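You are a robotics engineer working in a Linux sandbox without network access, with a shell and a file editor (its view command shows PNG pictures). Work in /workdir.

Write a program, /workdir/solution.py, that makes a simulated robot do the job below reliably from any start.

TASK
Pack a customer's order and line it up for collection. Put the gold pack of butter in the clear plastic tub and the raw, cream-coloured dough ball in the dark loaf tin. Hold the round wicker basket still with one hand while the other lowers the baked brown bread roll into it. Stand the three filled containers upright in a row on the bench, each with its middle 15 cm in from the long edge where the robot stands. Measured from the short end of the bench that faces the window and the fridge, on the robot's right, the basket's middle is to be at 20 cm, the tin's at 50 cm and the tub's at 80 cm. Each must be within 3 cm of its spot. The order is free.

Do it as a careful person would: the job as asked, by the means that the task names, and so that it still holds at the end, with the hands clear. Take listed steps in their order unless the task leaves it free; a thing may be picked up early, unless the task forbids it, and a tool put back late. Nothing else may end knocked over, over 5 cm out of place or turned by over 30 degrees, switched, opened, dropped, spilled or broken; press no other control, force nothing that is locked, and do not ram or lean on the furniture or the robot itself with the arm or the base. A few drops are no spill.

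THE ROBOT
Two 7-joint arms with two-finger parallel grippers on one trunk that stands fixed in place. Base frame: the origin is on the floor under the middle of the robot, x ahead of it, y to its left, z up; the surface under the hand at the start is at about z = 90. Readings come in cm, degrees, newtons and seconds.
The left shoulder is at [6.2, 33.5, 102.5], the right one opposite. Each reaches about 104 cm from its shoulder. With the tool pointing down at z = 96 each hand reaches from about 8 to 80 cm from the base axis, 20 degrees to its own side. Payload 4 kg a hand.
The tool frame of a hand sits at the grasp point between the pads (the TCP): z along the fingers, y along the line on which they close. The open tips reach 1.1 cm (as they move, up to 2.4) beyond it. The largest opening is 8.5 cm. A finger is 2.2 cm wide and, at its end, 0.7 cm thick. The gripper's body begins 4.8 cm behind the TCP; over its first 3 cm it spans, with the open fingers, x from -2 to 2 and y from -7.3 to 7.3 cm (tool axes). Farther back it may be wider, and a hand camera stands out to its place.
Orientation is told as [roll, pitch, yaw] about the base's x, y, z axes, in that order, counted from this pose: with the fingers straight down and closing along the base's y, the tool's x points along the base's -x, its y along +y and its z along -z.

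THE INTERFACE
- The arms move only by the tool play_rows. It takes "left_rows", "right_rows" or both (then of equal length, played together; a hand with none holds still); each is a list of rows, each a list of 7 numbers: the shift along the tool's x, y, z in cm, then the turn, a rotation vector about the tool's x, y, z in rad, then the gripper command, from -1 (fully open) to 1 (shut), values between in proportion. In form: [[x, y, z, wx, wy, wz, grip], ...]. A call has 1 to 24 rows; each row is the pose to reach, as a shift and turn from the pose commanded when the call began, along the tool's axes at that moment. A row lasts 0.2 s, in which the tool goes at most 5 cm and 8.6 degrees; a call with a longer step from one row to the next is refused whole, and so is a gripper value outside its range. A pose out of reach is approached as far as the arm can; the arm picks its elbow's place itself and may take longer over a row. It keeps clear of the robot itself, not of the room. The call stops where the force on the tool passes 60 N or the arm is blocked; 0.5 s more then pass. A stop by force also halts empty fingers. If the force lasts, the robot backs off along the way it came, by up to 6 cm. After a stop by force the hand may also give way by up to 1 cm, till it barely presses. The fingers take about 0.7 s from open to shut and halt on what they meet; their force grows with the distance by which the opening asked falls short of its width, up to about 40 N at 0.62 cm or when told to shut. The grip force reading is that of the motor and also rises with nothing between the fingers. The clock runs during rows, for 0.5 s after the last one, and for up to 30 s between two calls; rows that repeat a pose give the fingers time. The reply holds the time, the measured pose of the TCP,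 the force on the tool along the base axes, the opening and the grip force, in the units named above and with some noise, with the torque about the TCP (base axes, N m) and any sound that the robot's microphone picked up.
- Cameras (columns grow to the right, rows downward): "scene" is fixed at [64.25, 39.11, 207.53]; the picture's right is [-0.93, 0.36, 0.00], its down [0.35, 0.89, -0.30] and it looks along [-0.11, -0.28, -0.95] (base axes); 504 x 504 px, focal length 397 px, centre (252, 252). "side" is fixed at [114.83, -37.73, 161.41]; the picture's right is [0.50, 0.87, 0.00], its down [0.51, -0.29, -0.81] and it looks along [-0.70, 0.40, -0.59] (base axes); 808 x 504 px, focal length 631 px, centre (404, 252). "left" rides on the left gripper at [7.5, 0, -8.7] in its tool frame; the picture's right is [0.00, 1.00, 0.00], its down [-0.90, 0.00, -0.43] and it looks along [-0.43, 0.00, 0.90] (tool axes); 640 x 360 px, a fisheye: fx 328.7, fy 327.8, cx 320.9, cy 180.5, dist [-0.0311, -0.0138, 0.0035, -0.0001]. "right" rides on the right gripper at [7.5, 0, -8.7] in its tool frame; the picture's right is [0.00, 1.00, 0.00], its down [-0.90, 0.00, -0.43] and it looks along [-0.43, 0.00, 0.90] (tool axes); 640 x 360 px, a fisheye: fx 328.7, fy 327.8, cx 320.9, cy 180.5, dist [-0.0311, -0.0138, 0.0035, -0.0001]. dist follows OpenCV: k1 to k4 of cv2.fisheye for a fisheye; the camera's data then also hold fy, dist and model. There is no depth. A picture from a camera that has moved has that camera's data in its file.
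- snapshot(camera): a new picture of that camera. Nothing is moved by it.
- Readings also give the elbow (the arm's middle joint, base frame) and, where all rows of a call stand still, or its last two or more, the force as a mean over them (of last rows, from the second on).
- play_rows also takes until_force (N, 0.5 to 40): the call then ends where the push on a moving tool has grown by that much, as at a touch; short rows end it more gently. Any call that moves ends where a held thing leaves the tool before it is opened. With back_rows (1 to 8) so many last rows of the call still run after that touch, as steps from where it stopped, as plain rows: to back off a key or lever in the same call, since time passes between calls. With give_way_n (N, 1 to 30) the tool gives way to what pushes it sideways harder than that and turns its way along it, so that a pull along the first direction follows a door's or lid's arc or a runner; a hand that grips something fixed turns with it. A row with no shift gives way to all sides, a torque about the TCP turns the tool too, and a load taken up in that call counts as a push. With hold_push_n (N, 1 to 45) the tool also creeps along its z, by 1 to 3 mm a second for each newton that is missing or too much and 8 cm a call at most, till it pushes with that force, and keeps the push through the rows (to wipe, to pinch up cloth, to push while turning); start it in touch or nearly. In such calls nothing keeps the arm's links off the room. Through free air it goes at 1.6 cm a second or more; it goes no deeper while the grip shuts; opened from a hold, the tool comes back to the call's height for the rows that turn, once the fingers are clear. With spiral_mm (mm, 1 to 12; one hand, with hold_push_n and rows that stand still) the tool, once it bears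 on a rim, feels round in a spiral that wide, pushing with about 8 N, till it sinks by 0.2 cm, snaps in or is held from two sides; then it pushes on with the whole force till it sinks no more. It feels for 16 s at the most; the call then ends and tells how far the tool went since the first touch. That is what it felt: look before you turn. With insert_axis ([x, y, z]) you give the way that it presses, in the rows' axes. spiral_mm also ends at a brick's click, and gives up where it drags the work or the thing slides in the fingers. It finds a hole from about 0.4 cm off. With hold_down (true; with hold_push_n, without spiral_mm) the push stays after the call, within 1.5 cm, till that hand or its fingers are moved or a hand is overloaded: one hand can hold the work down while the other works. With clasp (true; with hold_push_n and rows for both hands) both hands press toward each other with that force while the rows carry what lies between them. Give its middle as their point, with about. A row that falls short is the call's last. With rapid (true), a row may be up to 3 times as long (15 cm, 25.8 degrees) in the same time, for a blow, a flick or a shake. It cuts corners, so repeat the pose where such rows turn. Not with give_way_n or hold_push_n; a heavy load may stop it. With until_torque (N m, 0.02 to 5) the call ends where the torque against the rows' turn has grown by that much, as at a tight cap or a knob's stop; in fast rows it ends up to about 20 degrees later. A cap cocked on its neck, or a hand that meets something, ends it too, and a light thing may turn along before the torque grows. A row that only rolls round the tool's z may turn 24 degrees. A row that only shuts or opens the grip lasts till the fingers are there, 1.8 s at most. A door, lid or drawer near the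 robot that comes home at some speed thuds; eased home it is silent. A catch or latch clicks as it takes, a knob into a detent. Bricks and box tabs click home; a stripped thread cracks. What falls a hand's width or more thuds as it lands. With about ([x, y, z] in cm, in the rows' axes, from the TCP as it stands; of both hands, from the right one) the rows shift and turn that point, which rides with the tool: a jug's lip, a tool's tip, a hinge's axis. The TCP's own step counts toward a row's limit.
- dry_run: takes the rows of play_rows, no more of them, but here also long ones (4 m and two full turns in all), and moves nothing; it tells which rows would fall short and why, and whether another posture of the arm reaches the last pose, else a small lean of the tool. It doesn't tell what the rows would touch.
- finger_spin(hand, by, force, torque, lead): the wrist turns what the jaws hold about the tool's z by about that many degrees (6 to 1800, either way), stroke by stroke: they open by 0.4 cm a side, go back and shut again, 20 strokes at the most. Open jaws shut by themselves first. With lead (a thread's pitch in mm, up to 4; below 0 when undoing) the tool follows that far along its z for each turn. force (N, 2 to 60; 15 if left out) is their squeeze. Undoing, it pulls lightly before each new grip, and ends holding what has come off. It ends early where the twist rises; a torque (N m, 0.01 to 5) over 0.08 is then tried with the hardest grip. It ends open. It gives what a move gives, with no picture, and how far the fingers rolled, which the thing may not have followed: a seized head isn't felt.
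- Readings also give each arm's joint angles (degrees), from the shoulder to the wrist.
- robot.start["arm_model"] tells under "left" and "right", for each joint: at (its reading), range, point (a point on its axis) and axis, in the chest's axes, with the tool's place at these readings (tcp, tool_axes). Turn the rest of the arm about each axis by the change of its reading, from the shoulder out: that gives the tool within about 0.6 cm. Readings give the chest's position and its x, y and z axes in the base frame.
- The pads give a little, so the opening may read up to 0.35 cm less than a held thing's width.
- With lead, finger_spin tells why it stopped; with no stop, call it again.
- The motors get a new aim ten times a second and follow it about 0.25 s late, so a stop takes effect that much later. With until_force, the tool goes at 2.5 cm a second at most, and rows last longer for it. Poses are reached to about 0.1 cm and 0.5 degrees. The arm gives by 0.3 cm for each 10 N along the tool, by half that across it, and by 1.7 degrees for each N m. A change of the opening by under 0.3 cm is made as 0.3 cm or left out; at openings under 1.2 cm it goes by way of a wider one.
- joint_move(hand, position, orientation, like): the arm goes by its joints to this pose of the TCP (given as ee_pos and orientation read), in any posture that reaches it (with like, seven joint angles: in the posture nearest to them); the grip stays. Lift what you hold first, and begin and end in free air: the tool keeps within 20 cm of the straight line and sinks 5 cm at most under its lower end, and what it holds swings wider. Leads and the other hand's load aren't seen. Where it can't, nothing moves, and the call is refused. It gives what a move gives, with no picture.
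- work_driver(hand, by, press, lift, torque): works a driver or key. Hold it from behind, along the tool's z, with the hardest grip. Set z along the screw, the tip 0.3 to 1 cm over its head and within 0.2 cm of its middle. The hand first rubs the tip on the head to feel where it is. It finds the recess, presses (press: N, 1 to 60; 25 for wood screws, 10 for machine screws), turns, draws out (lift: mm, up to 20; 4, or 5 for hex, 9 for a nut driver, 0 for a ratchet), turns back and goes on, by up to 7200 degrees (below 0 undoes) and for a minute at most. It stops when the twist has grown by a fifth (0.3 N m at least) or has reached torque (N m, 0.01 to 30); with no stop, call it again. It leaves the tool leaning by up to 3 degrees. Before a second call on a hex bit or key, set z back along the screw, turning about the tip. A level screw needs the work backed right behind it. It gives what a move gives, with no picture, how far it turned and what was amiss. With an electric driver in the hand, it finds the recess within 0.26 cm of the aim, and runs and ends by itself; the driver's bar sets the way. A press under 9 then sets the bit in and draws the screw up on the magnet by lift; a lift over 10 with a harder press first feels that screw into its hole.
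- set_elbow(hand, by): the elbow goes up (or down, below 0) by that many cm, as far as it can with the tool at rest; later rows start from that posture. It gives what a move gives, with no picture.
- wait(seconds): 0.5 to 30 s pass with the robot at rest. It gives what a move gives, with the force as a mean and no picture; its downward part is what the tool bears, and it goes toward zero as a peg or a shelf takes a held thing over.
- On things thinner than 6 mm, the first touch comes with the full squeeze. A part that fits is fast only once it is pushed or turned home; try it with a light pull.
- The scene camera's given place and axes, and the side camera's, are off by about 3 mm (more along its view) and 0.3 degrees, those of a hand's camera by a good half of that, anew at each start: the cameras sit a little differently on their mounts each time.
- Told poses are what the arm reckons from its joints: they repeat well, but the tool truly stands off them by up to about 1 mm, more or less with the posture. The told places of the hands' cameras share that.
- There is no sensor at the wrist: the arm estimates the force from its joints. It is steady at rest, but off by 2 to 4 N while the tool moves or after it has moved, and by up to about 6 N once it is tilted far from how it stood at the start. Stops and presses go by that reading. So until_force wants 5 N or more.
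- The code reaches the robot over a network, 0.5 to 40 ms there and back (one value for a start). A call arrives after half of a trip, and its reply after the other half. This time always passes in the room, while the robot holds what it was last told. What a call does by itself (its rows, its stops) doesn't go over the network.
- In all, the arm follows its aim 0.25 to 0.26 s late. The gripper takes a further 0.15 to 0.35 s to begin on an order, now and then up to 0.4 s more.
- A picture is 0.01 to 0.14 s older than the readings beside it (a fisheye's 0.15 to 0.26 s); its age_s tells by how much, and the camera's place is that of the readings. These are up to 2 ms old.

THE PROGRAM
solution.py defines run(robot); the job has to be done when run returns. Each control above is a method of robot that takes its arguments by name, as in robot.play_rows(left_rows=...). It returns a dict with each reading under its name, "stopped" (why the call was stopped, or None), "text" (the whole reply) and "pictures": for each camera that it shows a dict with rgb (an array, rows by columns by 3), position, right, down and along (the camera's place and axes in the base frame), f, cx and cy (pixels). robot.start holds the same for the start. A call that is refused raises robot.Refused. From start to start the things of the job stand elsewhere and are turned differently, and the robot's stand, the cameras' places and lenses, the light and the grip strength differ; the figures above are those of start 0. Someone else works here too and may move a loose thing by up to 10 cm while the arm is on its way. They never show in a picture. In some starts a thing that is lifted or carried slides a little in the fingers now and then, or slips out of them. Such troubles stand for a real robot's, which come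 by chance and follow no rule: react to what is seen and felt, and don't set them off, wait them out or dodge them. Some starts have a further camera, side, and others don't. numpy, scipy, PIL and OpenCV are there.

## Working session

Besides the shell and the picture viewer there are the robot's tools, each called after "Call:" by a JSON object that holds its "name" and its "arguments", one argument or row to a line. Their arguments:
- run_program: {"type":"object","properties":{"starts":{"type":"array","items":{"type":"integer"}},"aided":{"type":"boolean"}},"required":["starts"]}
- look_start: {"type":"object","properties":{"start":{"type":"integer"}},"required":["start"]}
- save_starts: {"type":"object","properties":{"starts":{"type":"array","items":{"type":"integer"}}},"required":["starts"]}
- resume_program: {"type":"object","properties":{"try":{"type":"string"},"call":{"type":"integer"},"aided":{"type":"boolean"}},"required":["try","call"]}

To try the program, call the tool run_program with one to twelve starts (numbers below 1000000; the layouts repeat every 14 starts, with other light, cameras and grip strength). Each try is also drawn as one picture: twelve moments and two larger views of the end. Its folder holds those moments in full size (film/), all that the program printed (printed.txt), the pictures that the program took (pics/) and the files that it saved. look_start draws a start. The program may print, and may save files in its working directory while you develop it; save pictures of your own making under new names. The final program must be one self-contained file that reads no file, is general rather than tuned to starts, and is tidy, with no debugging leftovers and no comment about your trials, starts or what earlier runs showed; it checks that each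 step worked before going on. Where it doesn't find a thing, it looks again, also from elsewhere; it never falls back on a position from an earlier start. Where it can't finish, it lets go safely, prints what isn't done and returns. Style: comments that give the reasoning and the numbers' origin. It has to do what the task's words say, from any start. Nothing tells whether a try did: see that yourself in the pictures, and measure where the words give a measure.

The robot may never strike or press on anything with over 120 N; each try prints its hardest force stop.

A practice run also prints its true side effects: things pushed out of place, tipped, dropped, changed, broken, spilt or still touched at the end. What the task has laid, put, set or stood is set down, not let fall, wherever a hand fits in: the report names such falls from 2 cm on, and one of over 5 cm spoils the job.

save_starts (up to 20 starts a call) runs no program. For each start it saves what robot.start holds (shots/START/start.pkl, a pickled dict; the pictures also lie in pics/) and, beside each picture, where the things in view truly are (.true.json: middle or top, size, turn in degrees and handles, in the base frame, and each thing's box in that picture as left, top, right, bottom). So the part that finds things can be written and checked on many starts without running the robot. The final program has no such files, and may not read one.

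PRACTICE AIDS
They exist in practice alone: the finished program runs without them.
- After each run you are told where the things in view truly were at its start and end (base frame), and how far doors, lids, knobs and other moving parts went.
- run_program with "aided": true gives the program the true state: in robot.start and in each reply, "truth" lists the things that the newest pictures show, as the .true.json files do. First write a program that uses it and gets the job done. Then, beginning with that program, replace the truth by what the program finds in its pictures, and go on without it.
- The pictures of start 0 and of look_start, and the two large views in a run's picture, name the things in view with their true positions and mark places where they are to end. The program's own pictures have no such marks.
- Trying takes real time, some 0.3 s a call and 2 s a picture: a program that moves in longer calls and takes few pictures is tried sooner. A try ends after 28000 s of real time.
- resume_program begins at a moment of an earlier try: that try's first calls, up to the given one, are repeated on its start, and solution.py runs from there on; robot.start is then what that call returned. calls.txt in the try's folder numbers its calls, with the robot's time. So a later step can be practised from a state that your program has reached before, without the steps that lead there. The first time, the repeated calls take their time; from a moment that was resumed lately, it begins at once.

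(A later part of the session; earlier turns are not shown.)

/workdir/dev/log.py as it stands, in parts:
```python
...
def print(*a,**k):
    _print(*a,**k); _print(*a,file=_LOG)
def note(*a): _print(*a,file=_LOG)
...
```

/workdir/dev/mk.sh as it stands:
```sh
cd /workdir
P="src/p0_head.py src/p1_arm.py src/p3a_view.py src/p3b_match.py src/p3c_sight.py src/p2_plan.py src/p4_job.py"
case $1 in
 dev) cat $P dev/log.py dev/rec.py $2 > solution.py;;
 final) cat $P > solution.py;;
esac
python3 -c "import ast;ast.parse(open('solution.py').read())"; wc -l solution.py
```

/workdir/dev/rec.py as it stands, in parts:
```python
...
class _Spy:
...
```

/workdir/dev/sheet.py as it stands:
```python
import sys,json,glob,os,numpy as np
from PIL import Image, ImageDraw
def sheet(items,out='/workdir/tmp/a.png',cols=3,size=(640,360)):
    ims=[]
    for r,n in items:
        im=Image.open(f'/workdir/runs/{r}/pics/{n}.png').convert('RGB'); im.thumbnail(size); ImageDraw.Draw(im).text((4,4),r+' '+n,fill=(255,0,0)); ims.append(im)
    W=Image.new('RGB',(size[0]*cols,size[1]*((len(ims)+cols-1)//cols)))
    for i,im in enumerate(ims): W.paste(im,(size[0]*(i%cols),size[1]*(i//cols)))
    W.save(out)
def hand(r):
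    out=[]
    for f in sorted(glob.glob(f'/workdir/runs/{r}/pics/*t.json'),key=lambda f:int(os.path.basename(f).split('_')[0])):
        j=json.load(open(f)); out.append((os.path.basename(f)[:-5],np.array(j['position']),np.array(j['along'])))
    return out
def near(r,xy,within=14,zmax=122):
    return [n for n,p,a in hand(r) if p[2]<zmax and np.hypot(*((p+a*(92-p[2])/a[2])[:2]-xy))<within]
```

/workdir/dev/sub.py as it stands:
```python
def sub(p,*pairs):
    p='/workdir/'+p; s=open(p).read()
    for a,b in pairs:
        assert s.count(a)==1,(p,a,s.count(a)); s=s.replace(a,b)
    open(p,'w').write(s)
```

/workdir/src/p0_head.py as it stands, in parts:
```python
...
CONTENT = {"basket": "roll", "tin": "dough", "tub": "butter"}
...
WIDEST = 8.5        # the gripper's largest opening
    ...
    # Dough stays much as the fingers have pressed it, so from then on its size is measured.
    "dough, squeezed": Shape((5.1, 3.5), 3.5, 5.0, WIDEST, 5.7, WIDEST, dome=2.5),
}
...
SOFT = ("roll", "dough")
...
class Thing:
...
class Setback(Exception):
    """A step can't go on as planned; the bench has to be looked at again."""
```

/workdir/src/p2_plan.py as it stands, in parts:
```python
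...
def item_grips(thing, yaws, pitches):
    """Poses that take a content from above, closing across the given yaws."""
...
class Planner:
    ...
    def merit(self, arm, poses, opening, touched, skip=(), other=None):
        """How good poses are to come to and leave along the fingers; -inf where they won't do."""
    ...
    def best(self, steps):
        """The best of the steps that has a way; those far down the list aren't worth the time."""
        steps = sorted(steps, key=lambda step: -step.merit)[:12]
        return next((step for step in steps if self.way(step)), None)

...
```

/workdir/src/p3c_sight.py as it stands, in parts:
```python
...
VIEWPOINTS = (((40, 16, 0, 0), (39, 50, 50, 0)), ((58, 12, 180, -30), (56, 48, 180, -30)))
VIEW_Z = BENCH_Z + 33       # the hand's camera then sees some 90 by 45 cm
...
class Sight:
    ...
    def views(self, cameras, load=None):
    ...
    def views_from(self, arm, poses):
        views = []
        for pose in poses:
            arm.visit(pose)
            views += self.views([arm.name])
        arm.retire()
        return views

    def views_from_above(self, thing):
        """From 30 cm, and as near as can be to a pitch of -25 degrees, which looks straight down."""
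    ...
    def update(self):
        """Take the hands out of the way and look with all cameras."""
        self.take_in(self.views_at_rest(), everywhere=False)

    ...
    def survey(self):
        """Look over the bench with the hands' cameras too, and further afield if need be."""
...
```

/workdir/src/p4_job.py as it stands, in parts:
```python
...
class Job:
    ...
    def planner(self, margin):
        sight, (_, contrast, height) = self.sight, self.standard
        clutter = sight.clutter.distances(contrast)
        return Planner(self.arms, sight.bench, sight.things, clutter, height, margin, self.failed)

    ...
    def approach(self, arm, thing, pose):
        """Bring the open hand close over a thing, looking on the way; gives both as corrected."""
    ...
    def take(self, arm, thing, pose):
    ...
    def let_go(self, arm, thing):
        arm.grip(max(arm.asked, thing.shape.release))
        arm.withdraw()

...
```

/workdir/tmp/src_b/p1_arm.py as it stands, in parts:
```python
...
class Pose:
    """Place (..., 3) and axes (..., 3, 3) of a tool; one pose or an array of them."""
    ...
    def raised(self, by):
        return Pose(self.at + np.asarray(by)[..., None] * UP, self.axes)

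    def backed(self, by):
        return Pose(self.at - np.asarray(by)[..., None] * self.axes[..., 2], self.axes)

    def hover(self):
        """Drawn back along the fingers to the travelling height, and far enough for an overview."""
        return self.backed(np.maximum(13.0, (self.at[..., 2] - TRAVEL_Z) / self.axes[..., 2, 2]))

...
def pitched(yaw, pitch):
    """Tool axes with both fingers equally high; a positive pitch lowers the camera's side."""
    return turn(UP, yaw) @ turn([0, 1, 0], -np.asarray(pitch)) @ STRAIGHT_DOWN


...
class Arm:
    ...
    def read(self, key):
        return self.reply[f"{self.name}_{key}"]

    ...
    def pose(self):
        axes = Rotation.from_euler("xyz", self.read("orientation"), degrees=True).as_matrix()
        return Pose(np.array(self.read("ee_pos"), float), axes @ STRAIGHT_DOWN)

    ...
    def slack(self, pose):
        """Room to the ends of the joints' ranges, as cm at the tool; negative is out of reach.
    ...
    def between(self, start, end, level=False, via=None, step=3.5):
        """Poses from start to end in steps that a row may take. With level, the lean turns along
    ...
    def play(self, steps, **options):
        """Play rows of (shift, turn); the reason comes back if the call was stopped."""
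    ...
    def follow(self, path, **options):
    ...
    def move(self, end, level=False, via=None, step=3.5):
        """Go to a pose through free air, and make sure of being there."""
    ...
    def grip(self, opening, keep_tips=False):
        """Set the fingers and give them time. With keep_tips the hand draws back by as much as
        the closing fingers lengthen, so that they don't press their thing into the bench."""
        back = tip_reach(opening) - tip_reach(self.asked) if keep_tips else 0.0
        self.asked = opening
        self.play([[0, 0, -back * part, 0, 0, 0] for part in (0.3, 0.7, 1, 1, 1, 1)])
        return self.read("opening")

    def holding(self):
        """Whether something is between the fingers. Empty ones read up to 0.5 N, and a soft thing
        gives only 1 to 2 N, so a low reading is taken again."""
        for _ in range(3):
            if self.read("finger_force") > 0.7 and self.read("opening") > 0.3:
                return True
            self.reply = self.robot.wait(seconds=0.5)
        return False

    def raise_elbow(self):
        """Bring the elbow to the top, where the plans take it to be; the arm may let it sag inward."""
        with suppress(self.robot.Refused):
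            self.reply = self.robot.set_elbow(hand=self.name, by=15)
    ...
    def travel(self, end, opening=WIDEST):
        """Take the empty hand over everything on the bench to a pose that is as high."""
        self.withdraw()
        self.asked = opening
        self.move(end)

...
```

```bash
cd /workdir; grep -v "^  \. \|look" runs/027_start126/log.txt | grep "dough\|STEP\|Try" | cut -c1-170; awk '/^STEP/{p=($0~/dough/)} p' runs/027_start126/log.txt | grep "^  \." | sed 's/ J \[[^]]*\]//' | cut -c1-130 | head -14
```

```text
    dough NONE
    dough NONE
    dough ok 72.5 -6.2 y100 d0.0 sure 0.48 ['012ri', '010le', '007le', '003ri', '013ri'] err 0.7 0.1 z92.5 2.2s
    dough ok 72.5 -6.2 y100 d0.0 sure 0.40 ['016ri', '012ri', '010le', '007le', '003ri'] err 0.7 0.1 z92.5 4.6s
    dough UNSEEN 72.5 -6.2 y100 d0.0 sure 0.29 ['016ri', '012ri', '010le', '007le', '003ri'] err 0.7 0.1 z92.5 1.7s
STEP l dough>tin (73 -6 y115 l24)>(40 -0 y90 l24) m6.1
    dough ok 71.6 -6.6 y110 d1.0 sure 0.48 ['021le', '016ri', '012ri', '010le', '007le'] err -0.2 -0.3 z92.5 0.9s
    dough ok 71.9 -7.0 y108 d0.6 sure 0.41 ['021le', '023le', '016ri', '012ri', '010le'] err 0.1 -0.7 z92.5 1.5s
    dough, squeezed ok 40.1 -0.6 y83 d0.1 sure 0.87 ['027le'] err -0.1 -0.3 z92.9 0.2s
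    dough, squeezed ok 40.3 -0.5 y87 d0.2 sure 0.61 ['027le', '030ri', '029le'] err 0.1 -0.2 z92.9 0.5s
    dough, squeezed ok 40.3 -0.5 y83 d0.1 sure 0.78 ['027le', '033ri', '031le', '036ri', '035le'] err 0.1 -0.2 z92.9 0.8s
    dough, squeezed ok 40.3 -0.5 y83 d0.0 sure 0.61 ['027le', '033ri', '031le', '038ri', '037le'] err 0.1 -0.2 z92.9 0.7s
STEP l tub (56 32 y88 l8)>(33 29 y90 l8) m8.4
    dough, squeezed ok 40.3 -0.5 y83 d0.0 sure 0.79 ['027le', '033ri', '031le', '038ri', '037le'] err 0.1 -0.2 z92.9 0.7s
    dough, squeezed ok 40.3 -0.5 y83 d0.0 sure 0.61 ['027le', '033ri', '031le', '046ri', '045le'] err 0.1 -0.2 z92.9 0.7s
STEP l butter>tub (47 59 y168 l0)>(40 29 y179 l0) m5.6
    dough, squeezed ok 40.3 -0.5 y83 d0.0 sure 0.79 ['027le', '033ri', '031le', '046ri', '045le'] err 0.1 -0.2 z92.9 0.7s
    dough, squeezed ok 40.3 -0.5 y83 d0.0 sure 0.60 ['027le', '033ri', '031le', '058ri', '045le'] err 0.1 -0.2 z92.9 0.8s
    dough, squeezed ok 40.3 -0.5 y83 d0.0 sure 0.79 ['027le', '033ri', '059le', '058ri', '045le'] err 0.1 -0.2 z92.9 0.9s
    dough, squeezed ok 40.3 -0.5 y83 d0.0 sure 0.60 ['027le', '033ri', '059le', '058ri', '045le'] err 0.1 -0.2 z92.9 0.8s
END {'tin': (np.float64(40.1), np.float64(-0.5)), 'basket': (np.float64(39.7), np.float64(-30.4)), 'tub': (np.float64(40.0), np.float64(29.2)), 'butter': (np.float64(39.9
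  . 795.1 l 12 [40.04, 5.43, 105.84] F [-3.4, -2.3, 0.0] o 8.47 0.0   
  . 798.9 l 9 [69.83, -0.57, 105.98] F [-2.1, -2.0, -0.9] o 8.47 0.1   
  . 802.5 l 5 [70.21, -4.52, 97.49] F [-0.9, -0.4, -0.5] o 8.47 0.0   
  . 807.2 l 1 [70.55, -5.09, 97.46] F [-0.7, 0.7, -0.4] o 8.47 0.1   
  . 810.1 l 7 [71.9, -7.0, 91.92] F [-1.2, -0.3, 1.1] o 8.47 0.1 {'until_force': 6.0}  
  . 811.8 l 6 [71.78, -6.68, 92.67] F [1.6, -0.3, -1.9] o 6.12 3.1   
  . 813.7 l 7 [71.76, -6.71, 101.78] F [-1.3, -1.1, -3.1] o 6.05 0.9   
  . 816.8 l 13 [40.11, -0.25, 101.81] F [-0.3, -2.2, -4.2] o 6.05 0.6   
  . 818.9 l 1 [40.12, -0.4, 101.83] F [-0.8, -1.1, -4.9] o 6.05 0.1   
  . 822.9 l 9 [40.07, -0.44, 94.1] F [-1.5, -3.4, -1.1] o 6.05 1.6 {'until_force': 6.0} stopped in row 9 (left hand): the force on
  . 825.2 l 6 [40.13, -0.36, 94.1] F [-1.9, -2.2, -0.3] o 8.53 0.0   
  . 827.1 l 7 [40.12, 5.0, 106.02] F [-1.2, -1.2, -2.0] o 8.53 0.1   
  . 827.8 l 1 [40.08, 5.24, 106.03] F [-2.2, -2.9, -1.9] o 8.53 0.1   
  . 832.5 l 12 [29.99, 36.9, 121.57] F [-0.7, -2.6, -0.7] o 8.53 0.0   
```

```bash
cd /workdir; python3 - <<'E'
exec(open('dev/sub.py').read())
sub('src/p0_head.py',('5.0, WIDEST, 5.7, WIDEST','5.0, WIDEST, 5.5, WIDEST'))
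sub('src/p1_arm.py',
('''    def holding(self):
        """Whether something is between the fingers. Empty ones read up to 0.5 N, and a soft thing
        gives only 1 to 2 N, so a low reading is taken again."""
        for _ in range(3):
            if self.read("finger_force") > 0.7 and self.read("opening") > 0.3:
                return True
            self.reply = self.robot.wait(seconds=0.5)
        return False
''','''    def holding(self):
        """Whether something is between the fingers. Empty ones read up to 0.5 N, and dough yields
        until it gives little more, so a low reading is taken again, and then with a tighter grip."""
        def felt():
            return self.read("finger_force") > 0.7 and self.read("opening") > 0.3

        if not felt():
            self.reply = self.robot.wait(seconds=0.5)
        if not felt():
            self.grip(max(self.asked - 0.5, 0.0))
        return felt()
'''))
E
cat > dev/x2.py <<'E'
_deliver=Job.deliver; _DROPS={}; _R=[None]
def _d(s,step,high,via,over):
    n=step.thing.name; rng=_R[0]
    if _DROPS.get(n,0)>0:
        _DROPS[n]-=1; arm=step.arm; u=rng.uniform(-0.4,0.9)
        if u<0: arm.move(arm.pose.raised((high.at[2]-arm.pose.at[2])*(1+u)),step=1.5)
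        else:
            arm.move(high,step=1.5); path=arm.between(high,over,True,via,2.5); arm.follow(path[:max(1,int(u*len(path)))])
        a=arm.asked; print('forced drop of',n,'at %.1f'%u)
        arm.asked=min(WIDEST,arm.read('opening')+(2.3 if n in SOFT else 1.5)); k=rng.choice([-1,1])
        arm.play([[0,k*0.9*i,0,k*0.1*i*(n not in CONTENT),0,0] for i in (0,1,2,3,2,1,0,0)]); arm.grip(a)
        raise Setback('forced')
    return _deliver(s,step,high,via,over)
Job.deliver=_d
def run(robot):
    _R[0]=rng=np.random.default_rng(int(robot.start['pictures']['scene']['rgb'].sum()))
    _DROPS.update(dough=int(rng.choice([1,1,2])),roll=int(rng.choice([1,1,2])),butter=int(rng.random()<.5),**{n:int(rng.random()<.3) for n in CONTENT})
    Job(_Spy(robot)).run()
E
sh dev/mk.sh dev dev/x2.py
```

```text
1632 solution.py
```

Call:
{"name": "run_program", "arguments": {
  "starts": [14,15,16,17,18,19],
  "aided": true
}}

```text
start 14: the program ran to its end; ended at 517 s after 354 calls; force stops 0; side effects: none; picture: runs/028_start14/film.png
truly, at the start (base frame, cm): butter pack middle [47.1, 59.6, 92.0], turned 167.0 degrees; dough tub middle [63.3, 31.8, 95.0], turned -91.0 degrees; bench top top [91.0, 53.0, 90.0], turned 180.0 degrees; dough ball middle [73.2, -7.9, 92.1]; loaf tin middle [52.5, -2.7, 93.5], turned 180.0 degrees; proving basket middle [57.0, -23.0, 93.2], turned 180.0 degrees; bread roll middle [39.7, -31.1, 92.3]
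truly, at the end (base frame, cm): butter pack middle [39.9, 29.3, 92.4], turned -180.0 degrees; dough tub middle [39.9, 29.2, 95.0], turned -90.0 degrees; bench top top [91.0, 53.0, 90.0], turned 180.0 degrees; dough ball middle [39.9, -0.4, 92.8]; loaf tin middle [39.9, -0.5, 93.5], turned 179.0 degrees; proving basket middle [39.4, -30.3, 93.2], turned -179.0 degrees; bread roll middle [40.0, -30.4, 92.9]; bowl scraper middle [45.0, 49.7, 90.2], turned 180.0 degrees
truly, parts that move: kitchen scale tare button slides from 0 (shut) to 2 (open) mm: -0 at the start, -0 to -0 on the way, -0 at the end
forced drop of roll at -0.1
Trying anew: forced.
forced drop of basket at -0.2
Trying anew: forced.
forced drop of dough at 0.5
Trying anew: forced.

start 15: the program ran to its end; ended at 592 s after 389 calls; force stops 0; side effects: none; picture: runs/028_start15/film.png
truly, at the start (base frame, cm): butter pack middle [42.6, 50.6, 92.0], turned 84.0 degrees; dough tub middle [62.5, 22.4, 95.0], turned 106.0 degrees; dough ball middle [73.2, -17.9, 92.1]; loaf tin middle [46.9, -9.8, 93.5], turned 180.0 degrees; proving basket middle [55.3, -33.4, 93.2], turned 91.0 degrees; bread roll middle [36.6, -34.2, 92.3]
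truly, at the end (base frame, cm): butter pack middle [40.0, 19.4, 92.4], turned -1.0 degrees; dough tub middle [39.8, 19.7, 95.0], turned 90.0 degrees; bench top top [91.0, 43.0, 90.0], turned 180.0 degrees; dough ball middle [41.3, -9.9, 92.9]; loaf tin middle [40.0, -10.6, 93.5], turned 180.0 degrees; proving basket middle [39.3, -40.2, 93.2], turned 96.0 degrees; bread roll middle [38.9, -40.4, 92.9]; bowl scraper middle [45.0, 39.7, 90.2], turned 180.0 degrees
truly, parts that move: kitchen scale tare button slides from 0 (shut) to 2 (open) mm: -0 at the start, -0 to -0 on the way, -0 at the end
forced drop of roll at -0.4
Trying anew: forced.
forced drop of roll at 0.4
Trying anew: forced.
forced drop of dough at 0.7
Trying anew: forced.

start 16: the program ran to its end; ended at 864 s after 569 calls; force stops 0; side effects: baked roll was dropped, not set down; bread roll was let fall 7 cm into its place; picture: runs/028_start16/film.png
truly, at the start (base frame, cm): butter pack middle [53.2, 34.6, 92.0], turned -170.0 degrees; dough tub middle [65.3, 16.6, 95.0], turned 78.0 degrees; dough ball middle [83.2, -12.9, 92.1]; loaf tin middle [57.0, -2.0, 93.5], turned 180.0 degrees; proving basket middle [60.9, -30.7, 93.2], turned -166.0 degrees; bread roll middle [42.1, -31.1, 92.3]
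truly, at the end (base frame, cm): butter pack middle [50.1, 24.4, 92.4], turned -180.0 degrees; dough tub middle [50.0, 24.4, 95.0], turned 90.0 degrees; dough ball middle [49.6, -6.1, 92.9]; loaf tin middle [50.0, -6.0, 93.5], turned 180.0 degrees; proving basket middle [49.9, -35.7, 93.2], turned -167.0 degrees; bread roll middle [52.8, -36.2, 93.6]; bowl scraper middle [55.0, 44.7, 90.2], turned 180.0 degrees
forced drop of roll at 0.2
Trying anew: forced.
forced drop of roll at 0.8
Trying anew: forced.
forced drop of dough at -0.3
Trying anew: forced.
Trying anew: there is no room to take the dough as planned.
Trying anew: stopped in row 4 (right hand): the held thing left the tool; the commanded pose is now the measured one.
Not done: the roll is not in the basket.
Not done: the roll is not to be seen.

start 17: the program ran to its end; ended at 658 s after 455 calls; force stops 0; side effects: none; picture: runs/028_start17/film.png
truly, at the start (base frame, cm): butter pack middle [42.2, 19.0, 92.0], turned 111.0 degrees; dough tub middle [64.5, 31.5, 95.0], turned -92.0 degrees; bench top top [96.0, 48.0, 90.0], turned 180.0 degrees; dough ball middle [78.2, -12.9, 92.1]; loaf tin middle [52.0, -2.9, 93.5], turned 180.0 degrees; proving basket middle [61.0, -20.4, 93.2], turned -4.0 degrees; bread roll middle [37.7, -34.2, 92.3]; bowl scraper middle [50.0, 44.7, 90.2], turned 180.0 degrees
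truly, at the end (base frame, cm): butter pack middle [44.5, 24.3, 92.4], turned 180.0 degrees; dough tub middle [44.7, 24.2, 95.0], turned -90.0 degrees; bench top top [96.0, 48.0, 90.0], turned 180.0 degrees; dough ball middle [44.9, -5.9, 93.0]; loaf tin middle [44.9, -5.7, 93.5], turned 180.0 degrees; proving basket middle [44.6, -36.2, 93.2], turned -9.0 degrees; bread roll middle [44.7, -36.4, 92.9]; bowl scraper middle [50.0, 44.7, 90.2], turned 180.0 degrees
forced drop of roll at 0.0
Trying anew: forced.
Trying anew: the basket stands otherwise than was planned for.
forced drop of dough at 0.6
Trying anew: forced.
forced drop of dough at -0.3
Trying anew: forced.
forced drop of tub at 0.1
Trying anew: forced.

start 18: the program ran to its end; ended at 611 s after 408 calls; force stops 0; side effects: none; picture: runs/028_start18/film.png
truly, at the start (base frame, cm): butter pack middle [45.4, 35.1, 92.0], turned 135.0 degrees; dough tub middle [66.2, 26.2, 95.0], turned -4.0 degrees; bench top top [96.0, 48.0, 90.0], turned 180.0 degrees; dough ball middle [78.2, -12.9, 92.1]; loaf tin middle [54.8, -1.1, 93.5], turned 180.0 degrees; proving basket middle [57.4, -25.2, 93.2], turned 166.0 degrees; bread roll middle [36.1, -39.9, 92.3]
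truly, at the end (base frame, cm): butter pack middle [45.1, 24.3, 92.4], turned 90.0 degrees; dough tub middle [45.0, 24.0, 95.0], turned 0.0 degrees; bench top top [96.0, 48.0, 90.0], turned 180.0 degrees; dough ball middle [44.6, -6.0, 92.7]; loaf tin middle [44.9, -5.9, 93.5], turned 180.0 degrees; proving basket middle [44.8, -36.1, 93.2], turned 155.0 degrees; bread roll middle [45.5, -35.7, 92.9]; bowl scraper middle [50.0, 44.7, 90.2], turned 180.0 degrees
forced drop of roll at -0.1
Trying anew: forced.
forced drop of basket at -0.3
Trying anew: forced.
forced drop of tin at -0.0
Trying anew: forced.
forced drop of dough at -0.2
Trying anew: forced.
forced drop of butter at -0.0
Trying anew: forced.

start 19: the program ran to its end; ended at 628 s after 423 calls; force stops 0; side effects: baked roll was dropped, not set down; bread roll was let fall 5 cm into its place; picture: runs/028_start19/film.png
truly, at the start (base frame, cm): butter pack middle [46.0, 49.4, 92.0], turned -6.0 degrees; dough tub middle [70.4, 24.5, 95.0], turned 67.0 degrees; bench top top [101.0, 43.0, 90.0], turned 180.0 degrees; dough ball middle [83.2, -17.9, 92.1]; loaf tin middle [53.7, -0.3, 93.5], turned 180.0 degrees; proving basket middle [62.3, -31.4, 93.2], turned -164.0 degrees; bread roll middle [40.0, -46.6, 92.3]
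truly, at the end (base frame, cm): butter pack middle [50.2, 19.4, 92.4], turned 0.0 degrees; dough tub middle [50.1, 19.6, 95.0], turned 90.0 degrees; bench top top [101.0, 43.0, 90.0], turned 180.0 degrees; dough ball middle [50.0, -10.5, 92.8]; loaf tin middle [50.0, -10.5, 93.5], turned 180.0 degrees; proving basket middle [49.5, -40.3, 93.2], turned -159.0 degrees; bread roll middle [39.8, -47.6, 92.8]; bowl scraper middle [55.0, 39.7, 90.2], turned 180.0 degrees
truly, parts that move: kitchen scale tare button slides from 0 (shut) to 2 (open) mm: -0 at the start, -0 to -0 on the way, -0 at the end
forced drop of roll at 0.7
Trying anew: forced.
forced drop of dough at -0.2
Trying anew: forced.
Trying anew: stopped in row 5 (left hand): the held thing left the tool; the commanded pose is now the measured one.
forced drop of basket at 0.4
Trying anew: forced.
Not done: the roll is not in the basket.
Not done: the roll is not to be seen.
```

```bash
cd /workdir; for r in 16 19; do echo == $r; grep -v "^  \. " runs/028_start$r/log.txt | grep "roll\|STEP\|Try\|forced" | cut -c1-150 | awk '/UNSEEN|NONE/{c++; if(c>6) next} {print}' | sed -n '3,34p'; done; grep -B9 "left the tool" runs/028_start1[69]/log.txt | grep -v "look\|^--" | sed 's/ J \[[^]]*\]//; s/runs.028_start//' | cut -c1-150
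```

```text
== 16
STEP r roll>basket (42 -31 y-300 l24)>(61 -31 y-280 l24) m9.1 hold(62 -23 y174 l33)
    roll ok 42.0 -31.2 y0 d0.0 sure 0.63 ['013ri', '003ri', '004ri', '001le', '017sc'] err -0.1 -0.1 z92.3 0.1s
    roll ok 42.0 -31.2 y0 d0.0 sure 0.57 ['018ri', '013ri', '003ri', '004ri', '001le'] err -0.1 -0.1 z92.3 0.3s
    roll ok 42.0 -31.2 y0 d0.0 sure 0.59 ['020ri', '018ri', '013ri', '003ri', '004ri'] err -0.1 -0.1 z92.3 0.3s
forced drop of roll at 0.2
Trying anew: forced.
    roll ok 45.7 -34.2 y0 d4.7 sure 0.54 ['025ri', '022sc', '023si'] MOVED err -0.2 -0.2 z92.3 0.3s
STEP r roll>basket (46 -34 y-300 l24)>(61 -31 y-280 l24) m9.1 hold(63 -22 y174 l33)
    roll ok 45.7 -34.2 y0 d0.0 sure 0.59 ['025ri', '029sc', '023si'] err -0.2 -0.2 z92.3 0.2s
    roll ok 45.7 -34.2 y0 d0.1 sure 0.52 ['030ri', '025ri', '031sc', '023si'] err -0.2 -0.2 z92.3 0.3s
    roll ok 45.7 -34.2 y0 d0.0 sure 0.54 ['032ri', '030ri', '025ri', '031sc', '023si'] err -0.2 -0.2 z92.3 0.3s
forced drop of roll at 0.8
Trying anew: forced.
    roll UNSEEN 45.7 -34.2 y0 d0.0 sure 0.00 [] err -18.3 -3.4 z93.7 0.2s
    roll UNSEEN 45.7 -34.2 y0 d0.0 sure 0.00 [] err -18.3 -3.4 z93.7 0.7s
    roll UNSEEN 45.7 -34.2 y0 d0.0 sure 0.00 [] err -18.3 -3.4 z93.7 0.3s
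    roll UNSEEN 45.7 -34.2 y0 d0.0 sure 0.00 [] err -18.3 -3.4 z93.7 0.9s
    roll UNSEEN 45.7 -34.2 y0 d0.0 sure 0.00 [] err -18.3 -3.4 z93.7 0.3s
STEP r basket (57 -23 y-150 l15)>(46 -28 y-150 l15) m8.4
    roll NONE
STEP r tin (57 -8 y-180 l22)>(50 -12 y-180 l22) m8.4
STEP r dough>tin (83 -13 y-206 l32)>(50 -6 y-90 l32) m3.0
forced drop of dough at -0.3
Trying anew: forced.
STEP r dough>tin (83 -13 y-213 l32)>(50 -6 y-90 l32) m1.9
Trying anew: there is no room to take the dough as planned.
STEP r dough>tin (83 -13 y-206 l32)>(50 -6 y-90 l24) m2.3
Trying anew: stopped in row 4 (right hand): the held thing left the tool; the commanded pose is now the measured one.
STEP r dough>tin (83 -13 y-207 l40)>(50 -6 y-90 l40) m1.4
STEP l butter>tub (53 34 y190 l8)>(65 17 y168 l8) m6.5
STEP l tub (58 18 y78 l8)>(43 24 y90 l8) m8.3
Not done: the roll is not in the basket.
== 19
STEP r roll>basket (40 -46 y-345 l24)>(62 -32 y-300 l24) m9.0 hold(64 -23 y174 l33)
    roll ok 39.7 -46.4 y0 d0.0 sure 0.60 ['004ri', '013ri', '003ri', '011si', '001le'] err -0.3 0.2 z92.3 0.1s
    roll ok 39.8 -46.5 y0 d0.1 sure 0.66 ['004ri', '018ri', '013ri', '003ri', '011si'] err -0.2 0.1 z92.3 0.1s
    roll ok 39.8 -46.5 y0 d0.0 sure 0.66 ['004ri', '020ri', '018ri', '013ri', '003ri'] err -0.2 0.1 z92.3 0.1s
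forced drop of roll at 0.7
Trying anew: forced.
    roll UNSEEN 39.8 -46.5 y0 d0.0 sure 0.00 [] err -6.0 -3.1 z92.9 0.3s
    roll UNSEEN 39.8 -46.5 y0 d0.0 sure 0.00 [] err -6.0 -3.1 z92.9 0.6s
    roll UNSEEN 39.8 -46.5 y0 d0.0 sure 0.00 [] err -6.0 -3.1 z92.9 0.3s
    roll UNSEEN 39.8 -46.5 y0 d0.0 sure 0.00 [] err -6.0 -3.1 z92.9 1.0s
    roll UNSEEN 39.8 -46.5 y0 d0.0 sure 0.00 [] err -6.0 -3.1 z92.9 0.4s
STEP r tin (54 -6 y-180 l22)>(50 -16 y-180 l22) m8.4
    roll NONE
STEP r dough>tin (83 -18 y-206 l32)>(50 -11 y-90 l32) m3.7
forced drop of dough at -0.2
Trying anew: forced.
STEP r dough>tin (83 -18 y-203 l24)>(50 -11 y-90 l24) m3.9
STEP l tub (64 27 y67 l8)>(43 20 y90 l8) m8.4
STEP l butter>tub (46 49 y172 l0)>(50 20 y180 l0) m6.7
Trying anew: stopped in row 5 (left hand): the held thing left the tool; the commanded pose is now the measured one.
STEP l butter>tub (46 49 y173 l0)>(50 20 y180 l0) m6.7
STEP r basket (61 -39 y-190 l15)>(48 -49 y-190 l15) m8.4
forced drop of basket at 0.4
Trying anew: forced.
STEP r basket (59 -38 y-210 l15)>(46 -48 y-210 l15) m8.4
Not done: the roll is not in the basket.
Not done: the roll is not to be seen.
16/log.txt-  . 516.6 r 6 [80.28, -11.64, 97.08] F [-1.9, -1.5, 0.4] o 8.53 0.1   
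16/log.txt-    tin UNSEEN 49.9 -5.9 y0 d0.0 sure 0.00 ['092ri', '124ri', '102ri', '114ri', '112le'] err -0.2 0.0 z93.5 0.0s
16/log.txt-    basket ok 49.8 -35.8 y0 d0.0 sure 0.71 ['066ri', '103ri', '115ri', '119ri', '102ri'] err -0.1 -0.0 z93.2 0.1s
16/log.txt-    tub ok 65.2 16.6 y78 d0.0 sure 0.52 ['050le', '052ri', '051le', '100le', '120sc'] err -0.1 -0.0 z95.0 0.4s
16/log.txt-    butter ok 53.2 34.4 y10 d0.0 sure 0.60 ['039le', '113le', '024le', '100le', '074ri'] err -0.0 -0.2 z92.0 0.1s
16/log.txt-    dough, squeezed ok 83.0 -13.0 y154 d0.1 sure 0.69 ['128ri', '094ri', '114ri', '112le', '121si'] err 0.0 -0.0 z92.2 0.7s
16/log.txt-  . 519.7 r 1 [80.12, -11.72, 97.1] F [-1.0, -1.9, -0.1] o 8.53 0.0   
16/log.txt-  . 522.6 r 7 [83.06, -13.08, 92.0] F [-0.9, -1.9, 1.4] o 8.53 0.1 {'until_force': 6.0}  
16/log.txt:  . 525.3 r 6 [82.63, -12.82, 92.84] F [-1.7, -1.3, 1.5] o 5.57 4.0  stopped in row 6 (right hand): the held thing left the tool; the comma
16/log.txt:  . 526.5 r 6 [82.68, -12.81, 98.08] F [-0.5, -1.8, 0.8] o 5.48 0.1  stopped in row 4 (right hand): the held thing left the tool; the comma
16/log.txt-  . 529.4 r 6 [82.66, -12.83, 98.06] F [-1.2, -1.4, 1.0] o 4.96 0.2   
16/log.txt-  . 532.8 r 6 [82.66, -12.83, 98.06] F [-1.1, -1.3, 0.9] o 4.47 0.0   
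16/log.txt:Trying anew: stopped in row 4 (right hand): the held thing left the tool; the commanded pose is now the measured one.
19/log.txt-    tin ok 50.0 -10.3 y-0 d0.0 sure 0.54 ['079ri', '094ri', '100sc', '092si', '083le'] err -0.0 0.2 z93.5 0.2s
19/log.txt-    basket ok 62.6 -31.0 y0 d0.0 sure 0.68 ['041ri', '040ri', '029ri', '038le', '028ri'] err 0.1 0.2 z93.2 0.1s
19/log.txt-    tub ok 50.2 19.5 y90 d0.0 sure 0.60 ['089le', '095le', '093le', '100sc', '092si'] err 0.1 -0.1 z95.0 0.2s
19/log.txt-    butter ok 46.0 49.5 y-7 d0.1 sure 0.48 ['099le', '097le', '039le', '027le', '007le'] err -0.0 0.1 z92.0 0.3s
19/log.txt-    dough, squeezed ok 50.0 -10.1 y271 d0.0 sure 0.79 ['079ri', '094ri', '100sc', '092si', '093le'] err 0.0 0.4 z92.8 0.6s
19/log.txt-  . 392.0 l 1 [45.98, 49.43, 99.96] F [0.3, -0.6, -0.8] o 8.04 0.2   
19/log.txt-  . 394.9 l 7 [45.94, 49.46, 93.87] F [1.1, -0.2, 2.4] o 8.04 0.1 {'until_force': 8.0}  
19/log.txt-  . 397.2 l 6 [45.94, 49.43, 93.92] F [1.4, -0.4, 0.5] o 6.24 27.1   
19/log.txt:  . 398.6 l 9 [46.01, 49.49, 100.44] F [1.1, 0.0, -1.9] o 5.59 0.0  stopped in row 5 (left hand): the held thing left the tool; the command
19/log.txt-  . 401.7 l 6 [46.01, 49.49, 100.42] F [1.2, 0.3, -1.6] o 5.09 0.0   
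19/log.txt-  . 404.6 l 6 [46.01, 49.49, 100.42] F [1.1, 0.4, -1.6] o 4.61 0.1   
19/log.txt:Trying anew: stopped in row 5 (left hand): the held thing left the tool; the commanded pose is now the measured one.
```

```bash
cd /workdir/dev; python3 - <<'E'
from sheet import *
a,b='028_start16','028_start19'
A=near(a,np.array([55,-34]),14,126); B=near(b,np.array([42,-46]),16,126); print(A,B)
sheet([(a,n) for n in A[-9:][::2][:4]]+[(b,n) for n in B[-8:][::2]],cols=4,size=(480,270))
E
```

```text
['040_left', '044_left', '056_right', '060_right', '097_left', '101_left', '112_right', '116_right', '205_right', '209_right', '222_right'] ['057_right', '061_right', '389_right']
```

View /workdir/tmp/a.png

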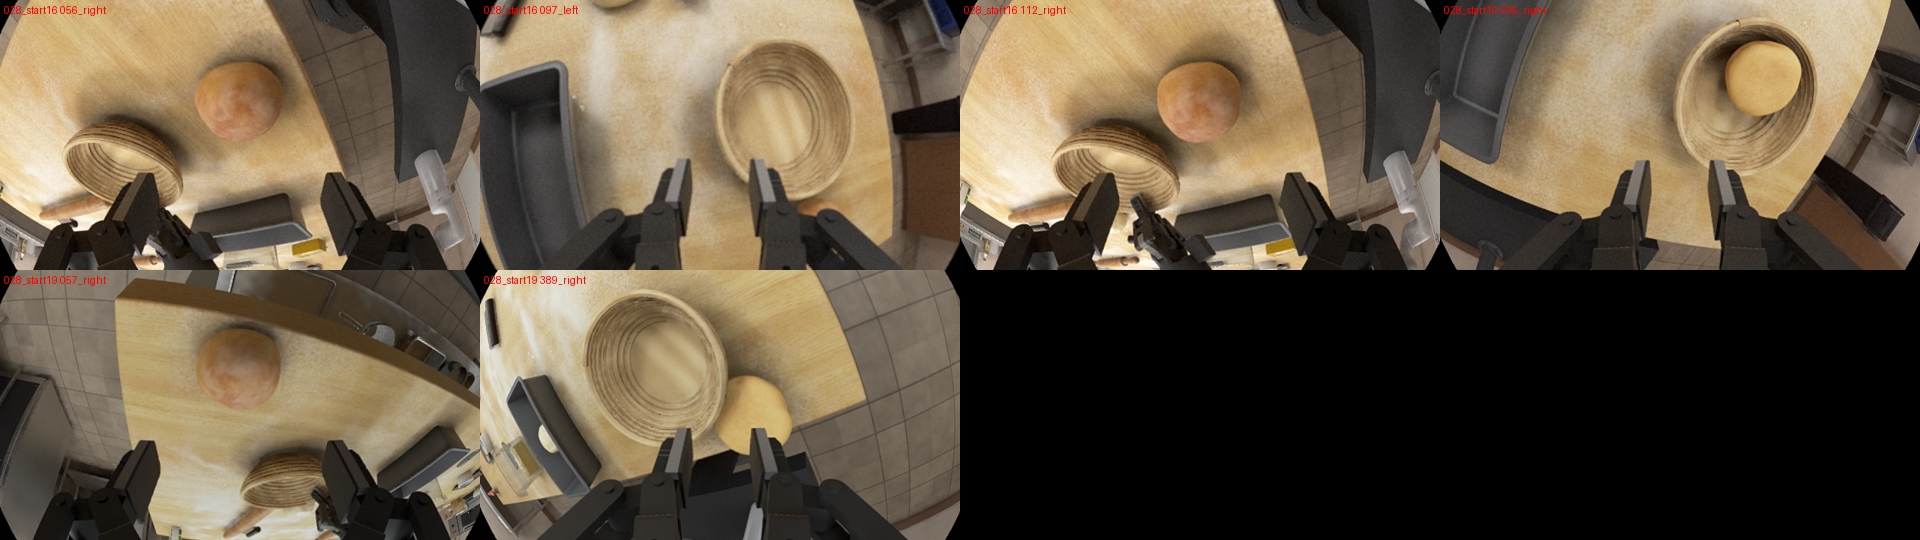

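```bash
cd /workdir; cat > dev/x3.py <<'E'
def flip(job,name):
    s=job.sight; t=s.things[name]; P=job.planner(0.3); best=None
    for arm in job.arms:
        yaws=np.arange(0,360,15) if name=='roll' else t.yaw+np.array([0,180])
        for p0,p1 in ((-44,48),(44,-48),(-32,60),(32,-60)):
            picks,_,_=item_grips(t,yaws,np.array([p0])); outs,_,_=item_grips(t,yaws,np.array([p1])); outs=outs.raised(3.8)
            m=P.merit(arm,picks,WIDEST,[t])+P.merit(arm,outs,WIDEST,[],[name])
            m=m-np.array([1e3*(arm.slack(arm.between(picks[i].raised(6),outs[i].raised(3))).min()<-1) for i in range(len(yaws))])
            i=int(np.argmax(m))
            if best is None or m[i]>best[0]: best=(m[i],arm,picks[i],outs[i])
    m,arm,pick,out=best; print('flip merit',m)
    t,pick=job.approach(arm,t,pick); job.take(arm,t,pick); arm.move(arm.pose.raised(6),step=1.5); arm.move(out.raised(3),step=1.5); arm.move(out,step=1.5)
    job.let_go(arm,t); s.update(); print('flipped',_TRUTH[name]['centre'])
def run(robot):
    job=Job(_Spy(robot)); s=job.sight; s.survey()
    try: flip(job,'roll')
    except Setback as e: print('setback',e)
    note('FLIPPED')
    c=_TRUTH['roll']['centre']; t=Thing('roll',c[0],c[1]); arm=job.arms[1]
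    s.views_from_above(t)
    picks,_,_=item_grips(t,np.arange(0,360,30),np.array([-24,0,24])); m=job.planner(0).merit(arm,picks,WIDEST,[t],['roll'])
    for i in np.argsort(-m)[[0,3,7]]:
        if m[i]>-np.inf:
            with suppress(Setback):
                arm.travel(picks[i].hover()); s.views([arm.name]); arm.move(picks[i].backed(6.0),step=2); s.views([arm.name])
    s.views_from(arm,[Pose(np.array([x,-y,VIEW_Z]),pitched(-yaw,pitch)) for x,y,yaw,pitch in VIEWPOINTS[0]+VIEWPOINTS[1]])
E
sh dev/mk.sh dev dev/x3.py
```

```text
1640 solution.py
```

Call:
{"name": "run_program", "arguments": {
  "starts": [20,22,23,24,25,27],
  "aided": true
}}

```text
start 20: the program ran to its end; ended at 169 s after 97 calls; force stops 0; side effects: none; picture: runs/029_start20/film.png
truly, at the start (base frame, cm): butter pack middle [43.1, 29.0, 92.0], turned 138.0 degrees; dough tub middle [67.0, 22.0, 95.0], turned 180.0 degrees; bench top top [96.0, 48.0, 90.0], turned 180.0 degrees; dough ball middle [78.2, -12.9, 92.1]; loaf tin middle [56.0, -7.5, 93.5], turned 180.0 degrees; proving basket middle [64.6, -39.0, 93.2], turned 74.0 degrees; bread roll middle [37.1, -41.1, 92.3]
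truly, at the end (base frame, cm): butter pack middle [43.1, 29.0, 92.0], turned 138.0 degrees; dough tub middle [67.0, 22.0, 95.0], turned 180.0 degrees; bench top top [96.0, 48.0, 90.0], turned 180.0 degrees; dough ball middle [78.2, -12.9, 92.1]; loaf tin middle [56.0, -7.5, 93.5], turned 180.0 degrees; proving basket middle [64.6, -39.0, 93.2], turned 74.0 degrees; bread roll middle [38.1, -36.3, 92.9]; bowl scraper middle [50.0, 44.7, 90.2], turned 180.0 degrees
flip merit 7.446310166027682
flipped [38.1, -36.3, 92.9]

start 22: the program ran to its end; ended at 188 s after 101 calls; force stops 0; side effects: none; picture: runs/029_start22/film.png
truly, at the start (base frame, cm): butter pack middle [64.1, 34.6, 92.0], turned 179.0 degrees; dough tub middle [62.0, 22.0, 95.0], turned 180.0 degrees; bench top top [91.0, 48.0, 90.0], turned 180.0 degrees; dough ball middle [73.2, -12.9, 92.1]; loaf tin middle [44.7, 0.8, 93.5], turned 180.0 degrees; proving basket middle [55.2, -18.0, 93.2], turned -165.0 degrees; bread roll middle [37.0, -24.6, 92.3]; bowl scraper middle [45.0, 44.7, 90.2], turned 180.0 degrees; ramekin middle [58.0, 69.0, 92.3], turned 180.0 degrees; kitchen scale tare button middle [53.9, 84.5, 91.9], slid to -0.0 (shut 0.0, open 0.2)
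truly, at the end (base frame, cm): butter pack middle [64.1, 34.6, 92.0], turned 179.0 degrees; dough tub middle [62.0, 22.0, 95.0], turned 180.0 degrees; bench top top [91.0, 48.0, 90.0], turned 180.0 degrees; dough ball middle [73.2, -12.9, 92.1]; loaf tin middle [44.7, 0.8, 93.5], turned 180.0 degrees; proving basket middle [55.2, -18.0, 93.2], turned -165.0 degrees; bread roll middle [35.0, -19.9, 92.9]; bowl scraper middle [45.0, 44.7, 90.2], turned 180.0 degrees
truly, parts that move: kitchen scale tare button slides from 0 (shut) to 2 (open) mm: -0 at the start, -0 to -0 on the way, -0 at the end
flip merit 7.446310166027682
flipped [35.0, -19.9, 92.9]

start 23: the program ran to its end; ended at 150 s after 93 calls; force stops 0; side effects: none; picture: runs/029_start23/film.png
truly, at the start (base frame, cm): butter pack middle [63.5, 41.4, 92.0], turned 144.0 degrees; dough tub middle [67.2, 23.1, 95.0], turned -99.0 degrees; bench top top [96.0, 43.0, 90.0], turned 180.0 degrees; dough ball middle [78.2, -17.9, 92.1]; loaf tin middle [56.8, -7.2, 93.5], turned 180.0 degrees; proving basket middle [61.1, -28.1, 93.2], turned 90.0 degrees; bread roll middle [40.3, -32.3, 92.3]; bowl scraper middle [50.0, 39.7, 90.2], turned 180.0 degrees; ramekin middle [63.0, 64.0, 92.3], turned 180.0 degrees; kitchen scale tare button middle [58.9, 79.5, 91.9], slid to -0.0 (shut 0.0, open 0.2)
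truly, at the end (base frame, cm): butter pack middle [63.5, 41.4, 92.0], turned 144.0 degrees; dough tub middle [67.2, 23.1, 95.0], turned -99.0 degrees; bench top top [96.0, 43.0, 90.0], turned 180.0 degrees; dough ball middle [78.2, -17.9, 92.1]; loaf tin middle [56.8, -7.2, 93.5], turned 180.0 degrees; proving basket middle [61.1, -28.1, 93.2], turned 90.0 degrees; bread roll middle [37.7, -28.2, 92.9]; bowl scraper middle [50.0, 39.7, 90.2], turned 180.0 degrees
truly, parts that move: kitchen scale tare button slides from 0 (shut) to 2 (open) mm: -0 at the start, -0 to -0 on the way, -0 at the end
flip merit 7.5693282211154465
flipped [37.7, -28.2, 92.9]

start 24: the program ran to its end; ended at 146 s after 91 calls; force stops 0; side effects: none; picture: runs/029_start24/film.png
truly, at the start (base frame, cm): butter pack middle [30.6, 15.9, 92.0], turned -123.0 degrees; dough tub middle [63.8, 30.4, 95.0], turned -44.0 degrees; bench top top [91.0, 48.0, 90.0], turned 180.0 degrees; dough ball middle [73.2, -12.9, 92.1]; loaf tin middle [48.0, -7.2, 93.5], turned 180.0 degrees; proving basket middle [57.0, -28.0, 93.2], turned 180.0 degrees; bread roll middle [36.1, -32.4, 92.3]
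truly, at the end (base frame, cm): butter pack middle [30.6, 15.9, 92.0], turned -123.0 degrees; dough tub middle [63.8, 30.4, 95.0], turned -44.0 degrees; bench top top [91.0, 48.0, 90.0], turned 180.0 degrees; dough ball middle [73.2, -12.9, 92.1]; loaf tin middle [48.0, -7.2, 93.5], turned 180.0 degrees; proving basket middle [57.0, -28.0, 93.2], turned 180.0 degrees; bread roll middle [35.5, -27.5, 92.9]; bowl scraper middle [45.0, 44.7, 90.2], turned 180.0 degrees
flip merit 7.377676158884258
flipped [35.5, -27.5, 92.9]

start 25: the program ran to its end; ended at 155 s after 93 calls; force stops 0; side effects: none; picture: runs/029_start25/film.png
truly, at the start (base frame, cm): butter pack middle [30.8, 17.4, 92.0], turned 68.0 degrees; dough tub middle [66.3, 30.5, 95.0], turned 130.0 degrees; bench top top [91.0, 48.0, 90.0], turned -180.0 degrees; dough ball middle [73.2, -12.9, 92.1]; loaf tin middle [51.0, -6.4, 93.5], turned -180.0 degrees; proving basket middle [54.9, -27.9, 93.2], turned 107.0 degrees; bread roll middle [32.2, -26.2, 92.3]
truly, at the end (base frame, cm): butter pack middle [30.8, 17.4, 92.0], turned 68.0 degrees; dough tub middle [66.3, 30.5, 95.0], turned 130.0 degrees; bench top top [91.0, 48.0, 90.0], turned -180.0 degrees; dough ball middle [73.2, -12.9, 92.1]; loaf tin middle [51.0, -6.4, 93.5], turned -180.0 degrees; proving basket middle [54.9, -27.9, 93.2], turned 107.0 degrees; bread roll middle [30.6, -21.8, 92.9]; bowl scraper middle [45.0, 44.7, 90.2], turned -180.0 degrees
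flip merit 7.14315341585485
flipped [30.6, -21.8, 92.9]

start 27: the program ran to its end; ended at 166 s after 96 calls; force stops 0; side effects: none; picture: runs/029_start27/film.png
truly, at the start (base frame, cm): butter pack middle [51.9, 28.0, 92.0], turned 113.0 degrees; dough tub middle [67.0, 22.0, 95.0], turned 180.0 degrees; bench top top [96.0, 48.0, 90.0], turned 180.0 degrees; dough ball middle [78.2, -12.9, 92.1]; loaf tin middle [57.1, -17.8, 93.5], turned 180.0 degrees; proving basket middle [60.0, -37.7, 93.2], turned 88.0 degrees; bread roll middle [38.4, -37.3, 92.3]
truly, at the end (base frame, cm): butter pack middle [51.9, 28.0, 92.0], turned 113.0 degrees; dough tub middle [67.0, 22.0, 95.0], turned 180.0 degrees; bench top top [96.0, 48.0, 90.0], turned 180.0 degrees; dough ball middle [78.2, -12.9, 92.1]; loaf tin middle [57.1, -17.8, 93.5], turned 180.0 degrees; proving basket middle [60.0, -37.7, 93.2], turned 88.0 degrees; bread roll middle [35.6, -41.3, 92.9]; bowl scraper middle [50.0, 44.7, 90.2], turned 180.0 degrees
flip merit 7.621406440740894
flipped [35.6, -41.3, 92.9]
```

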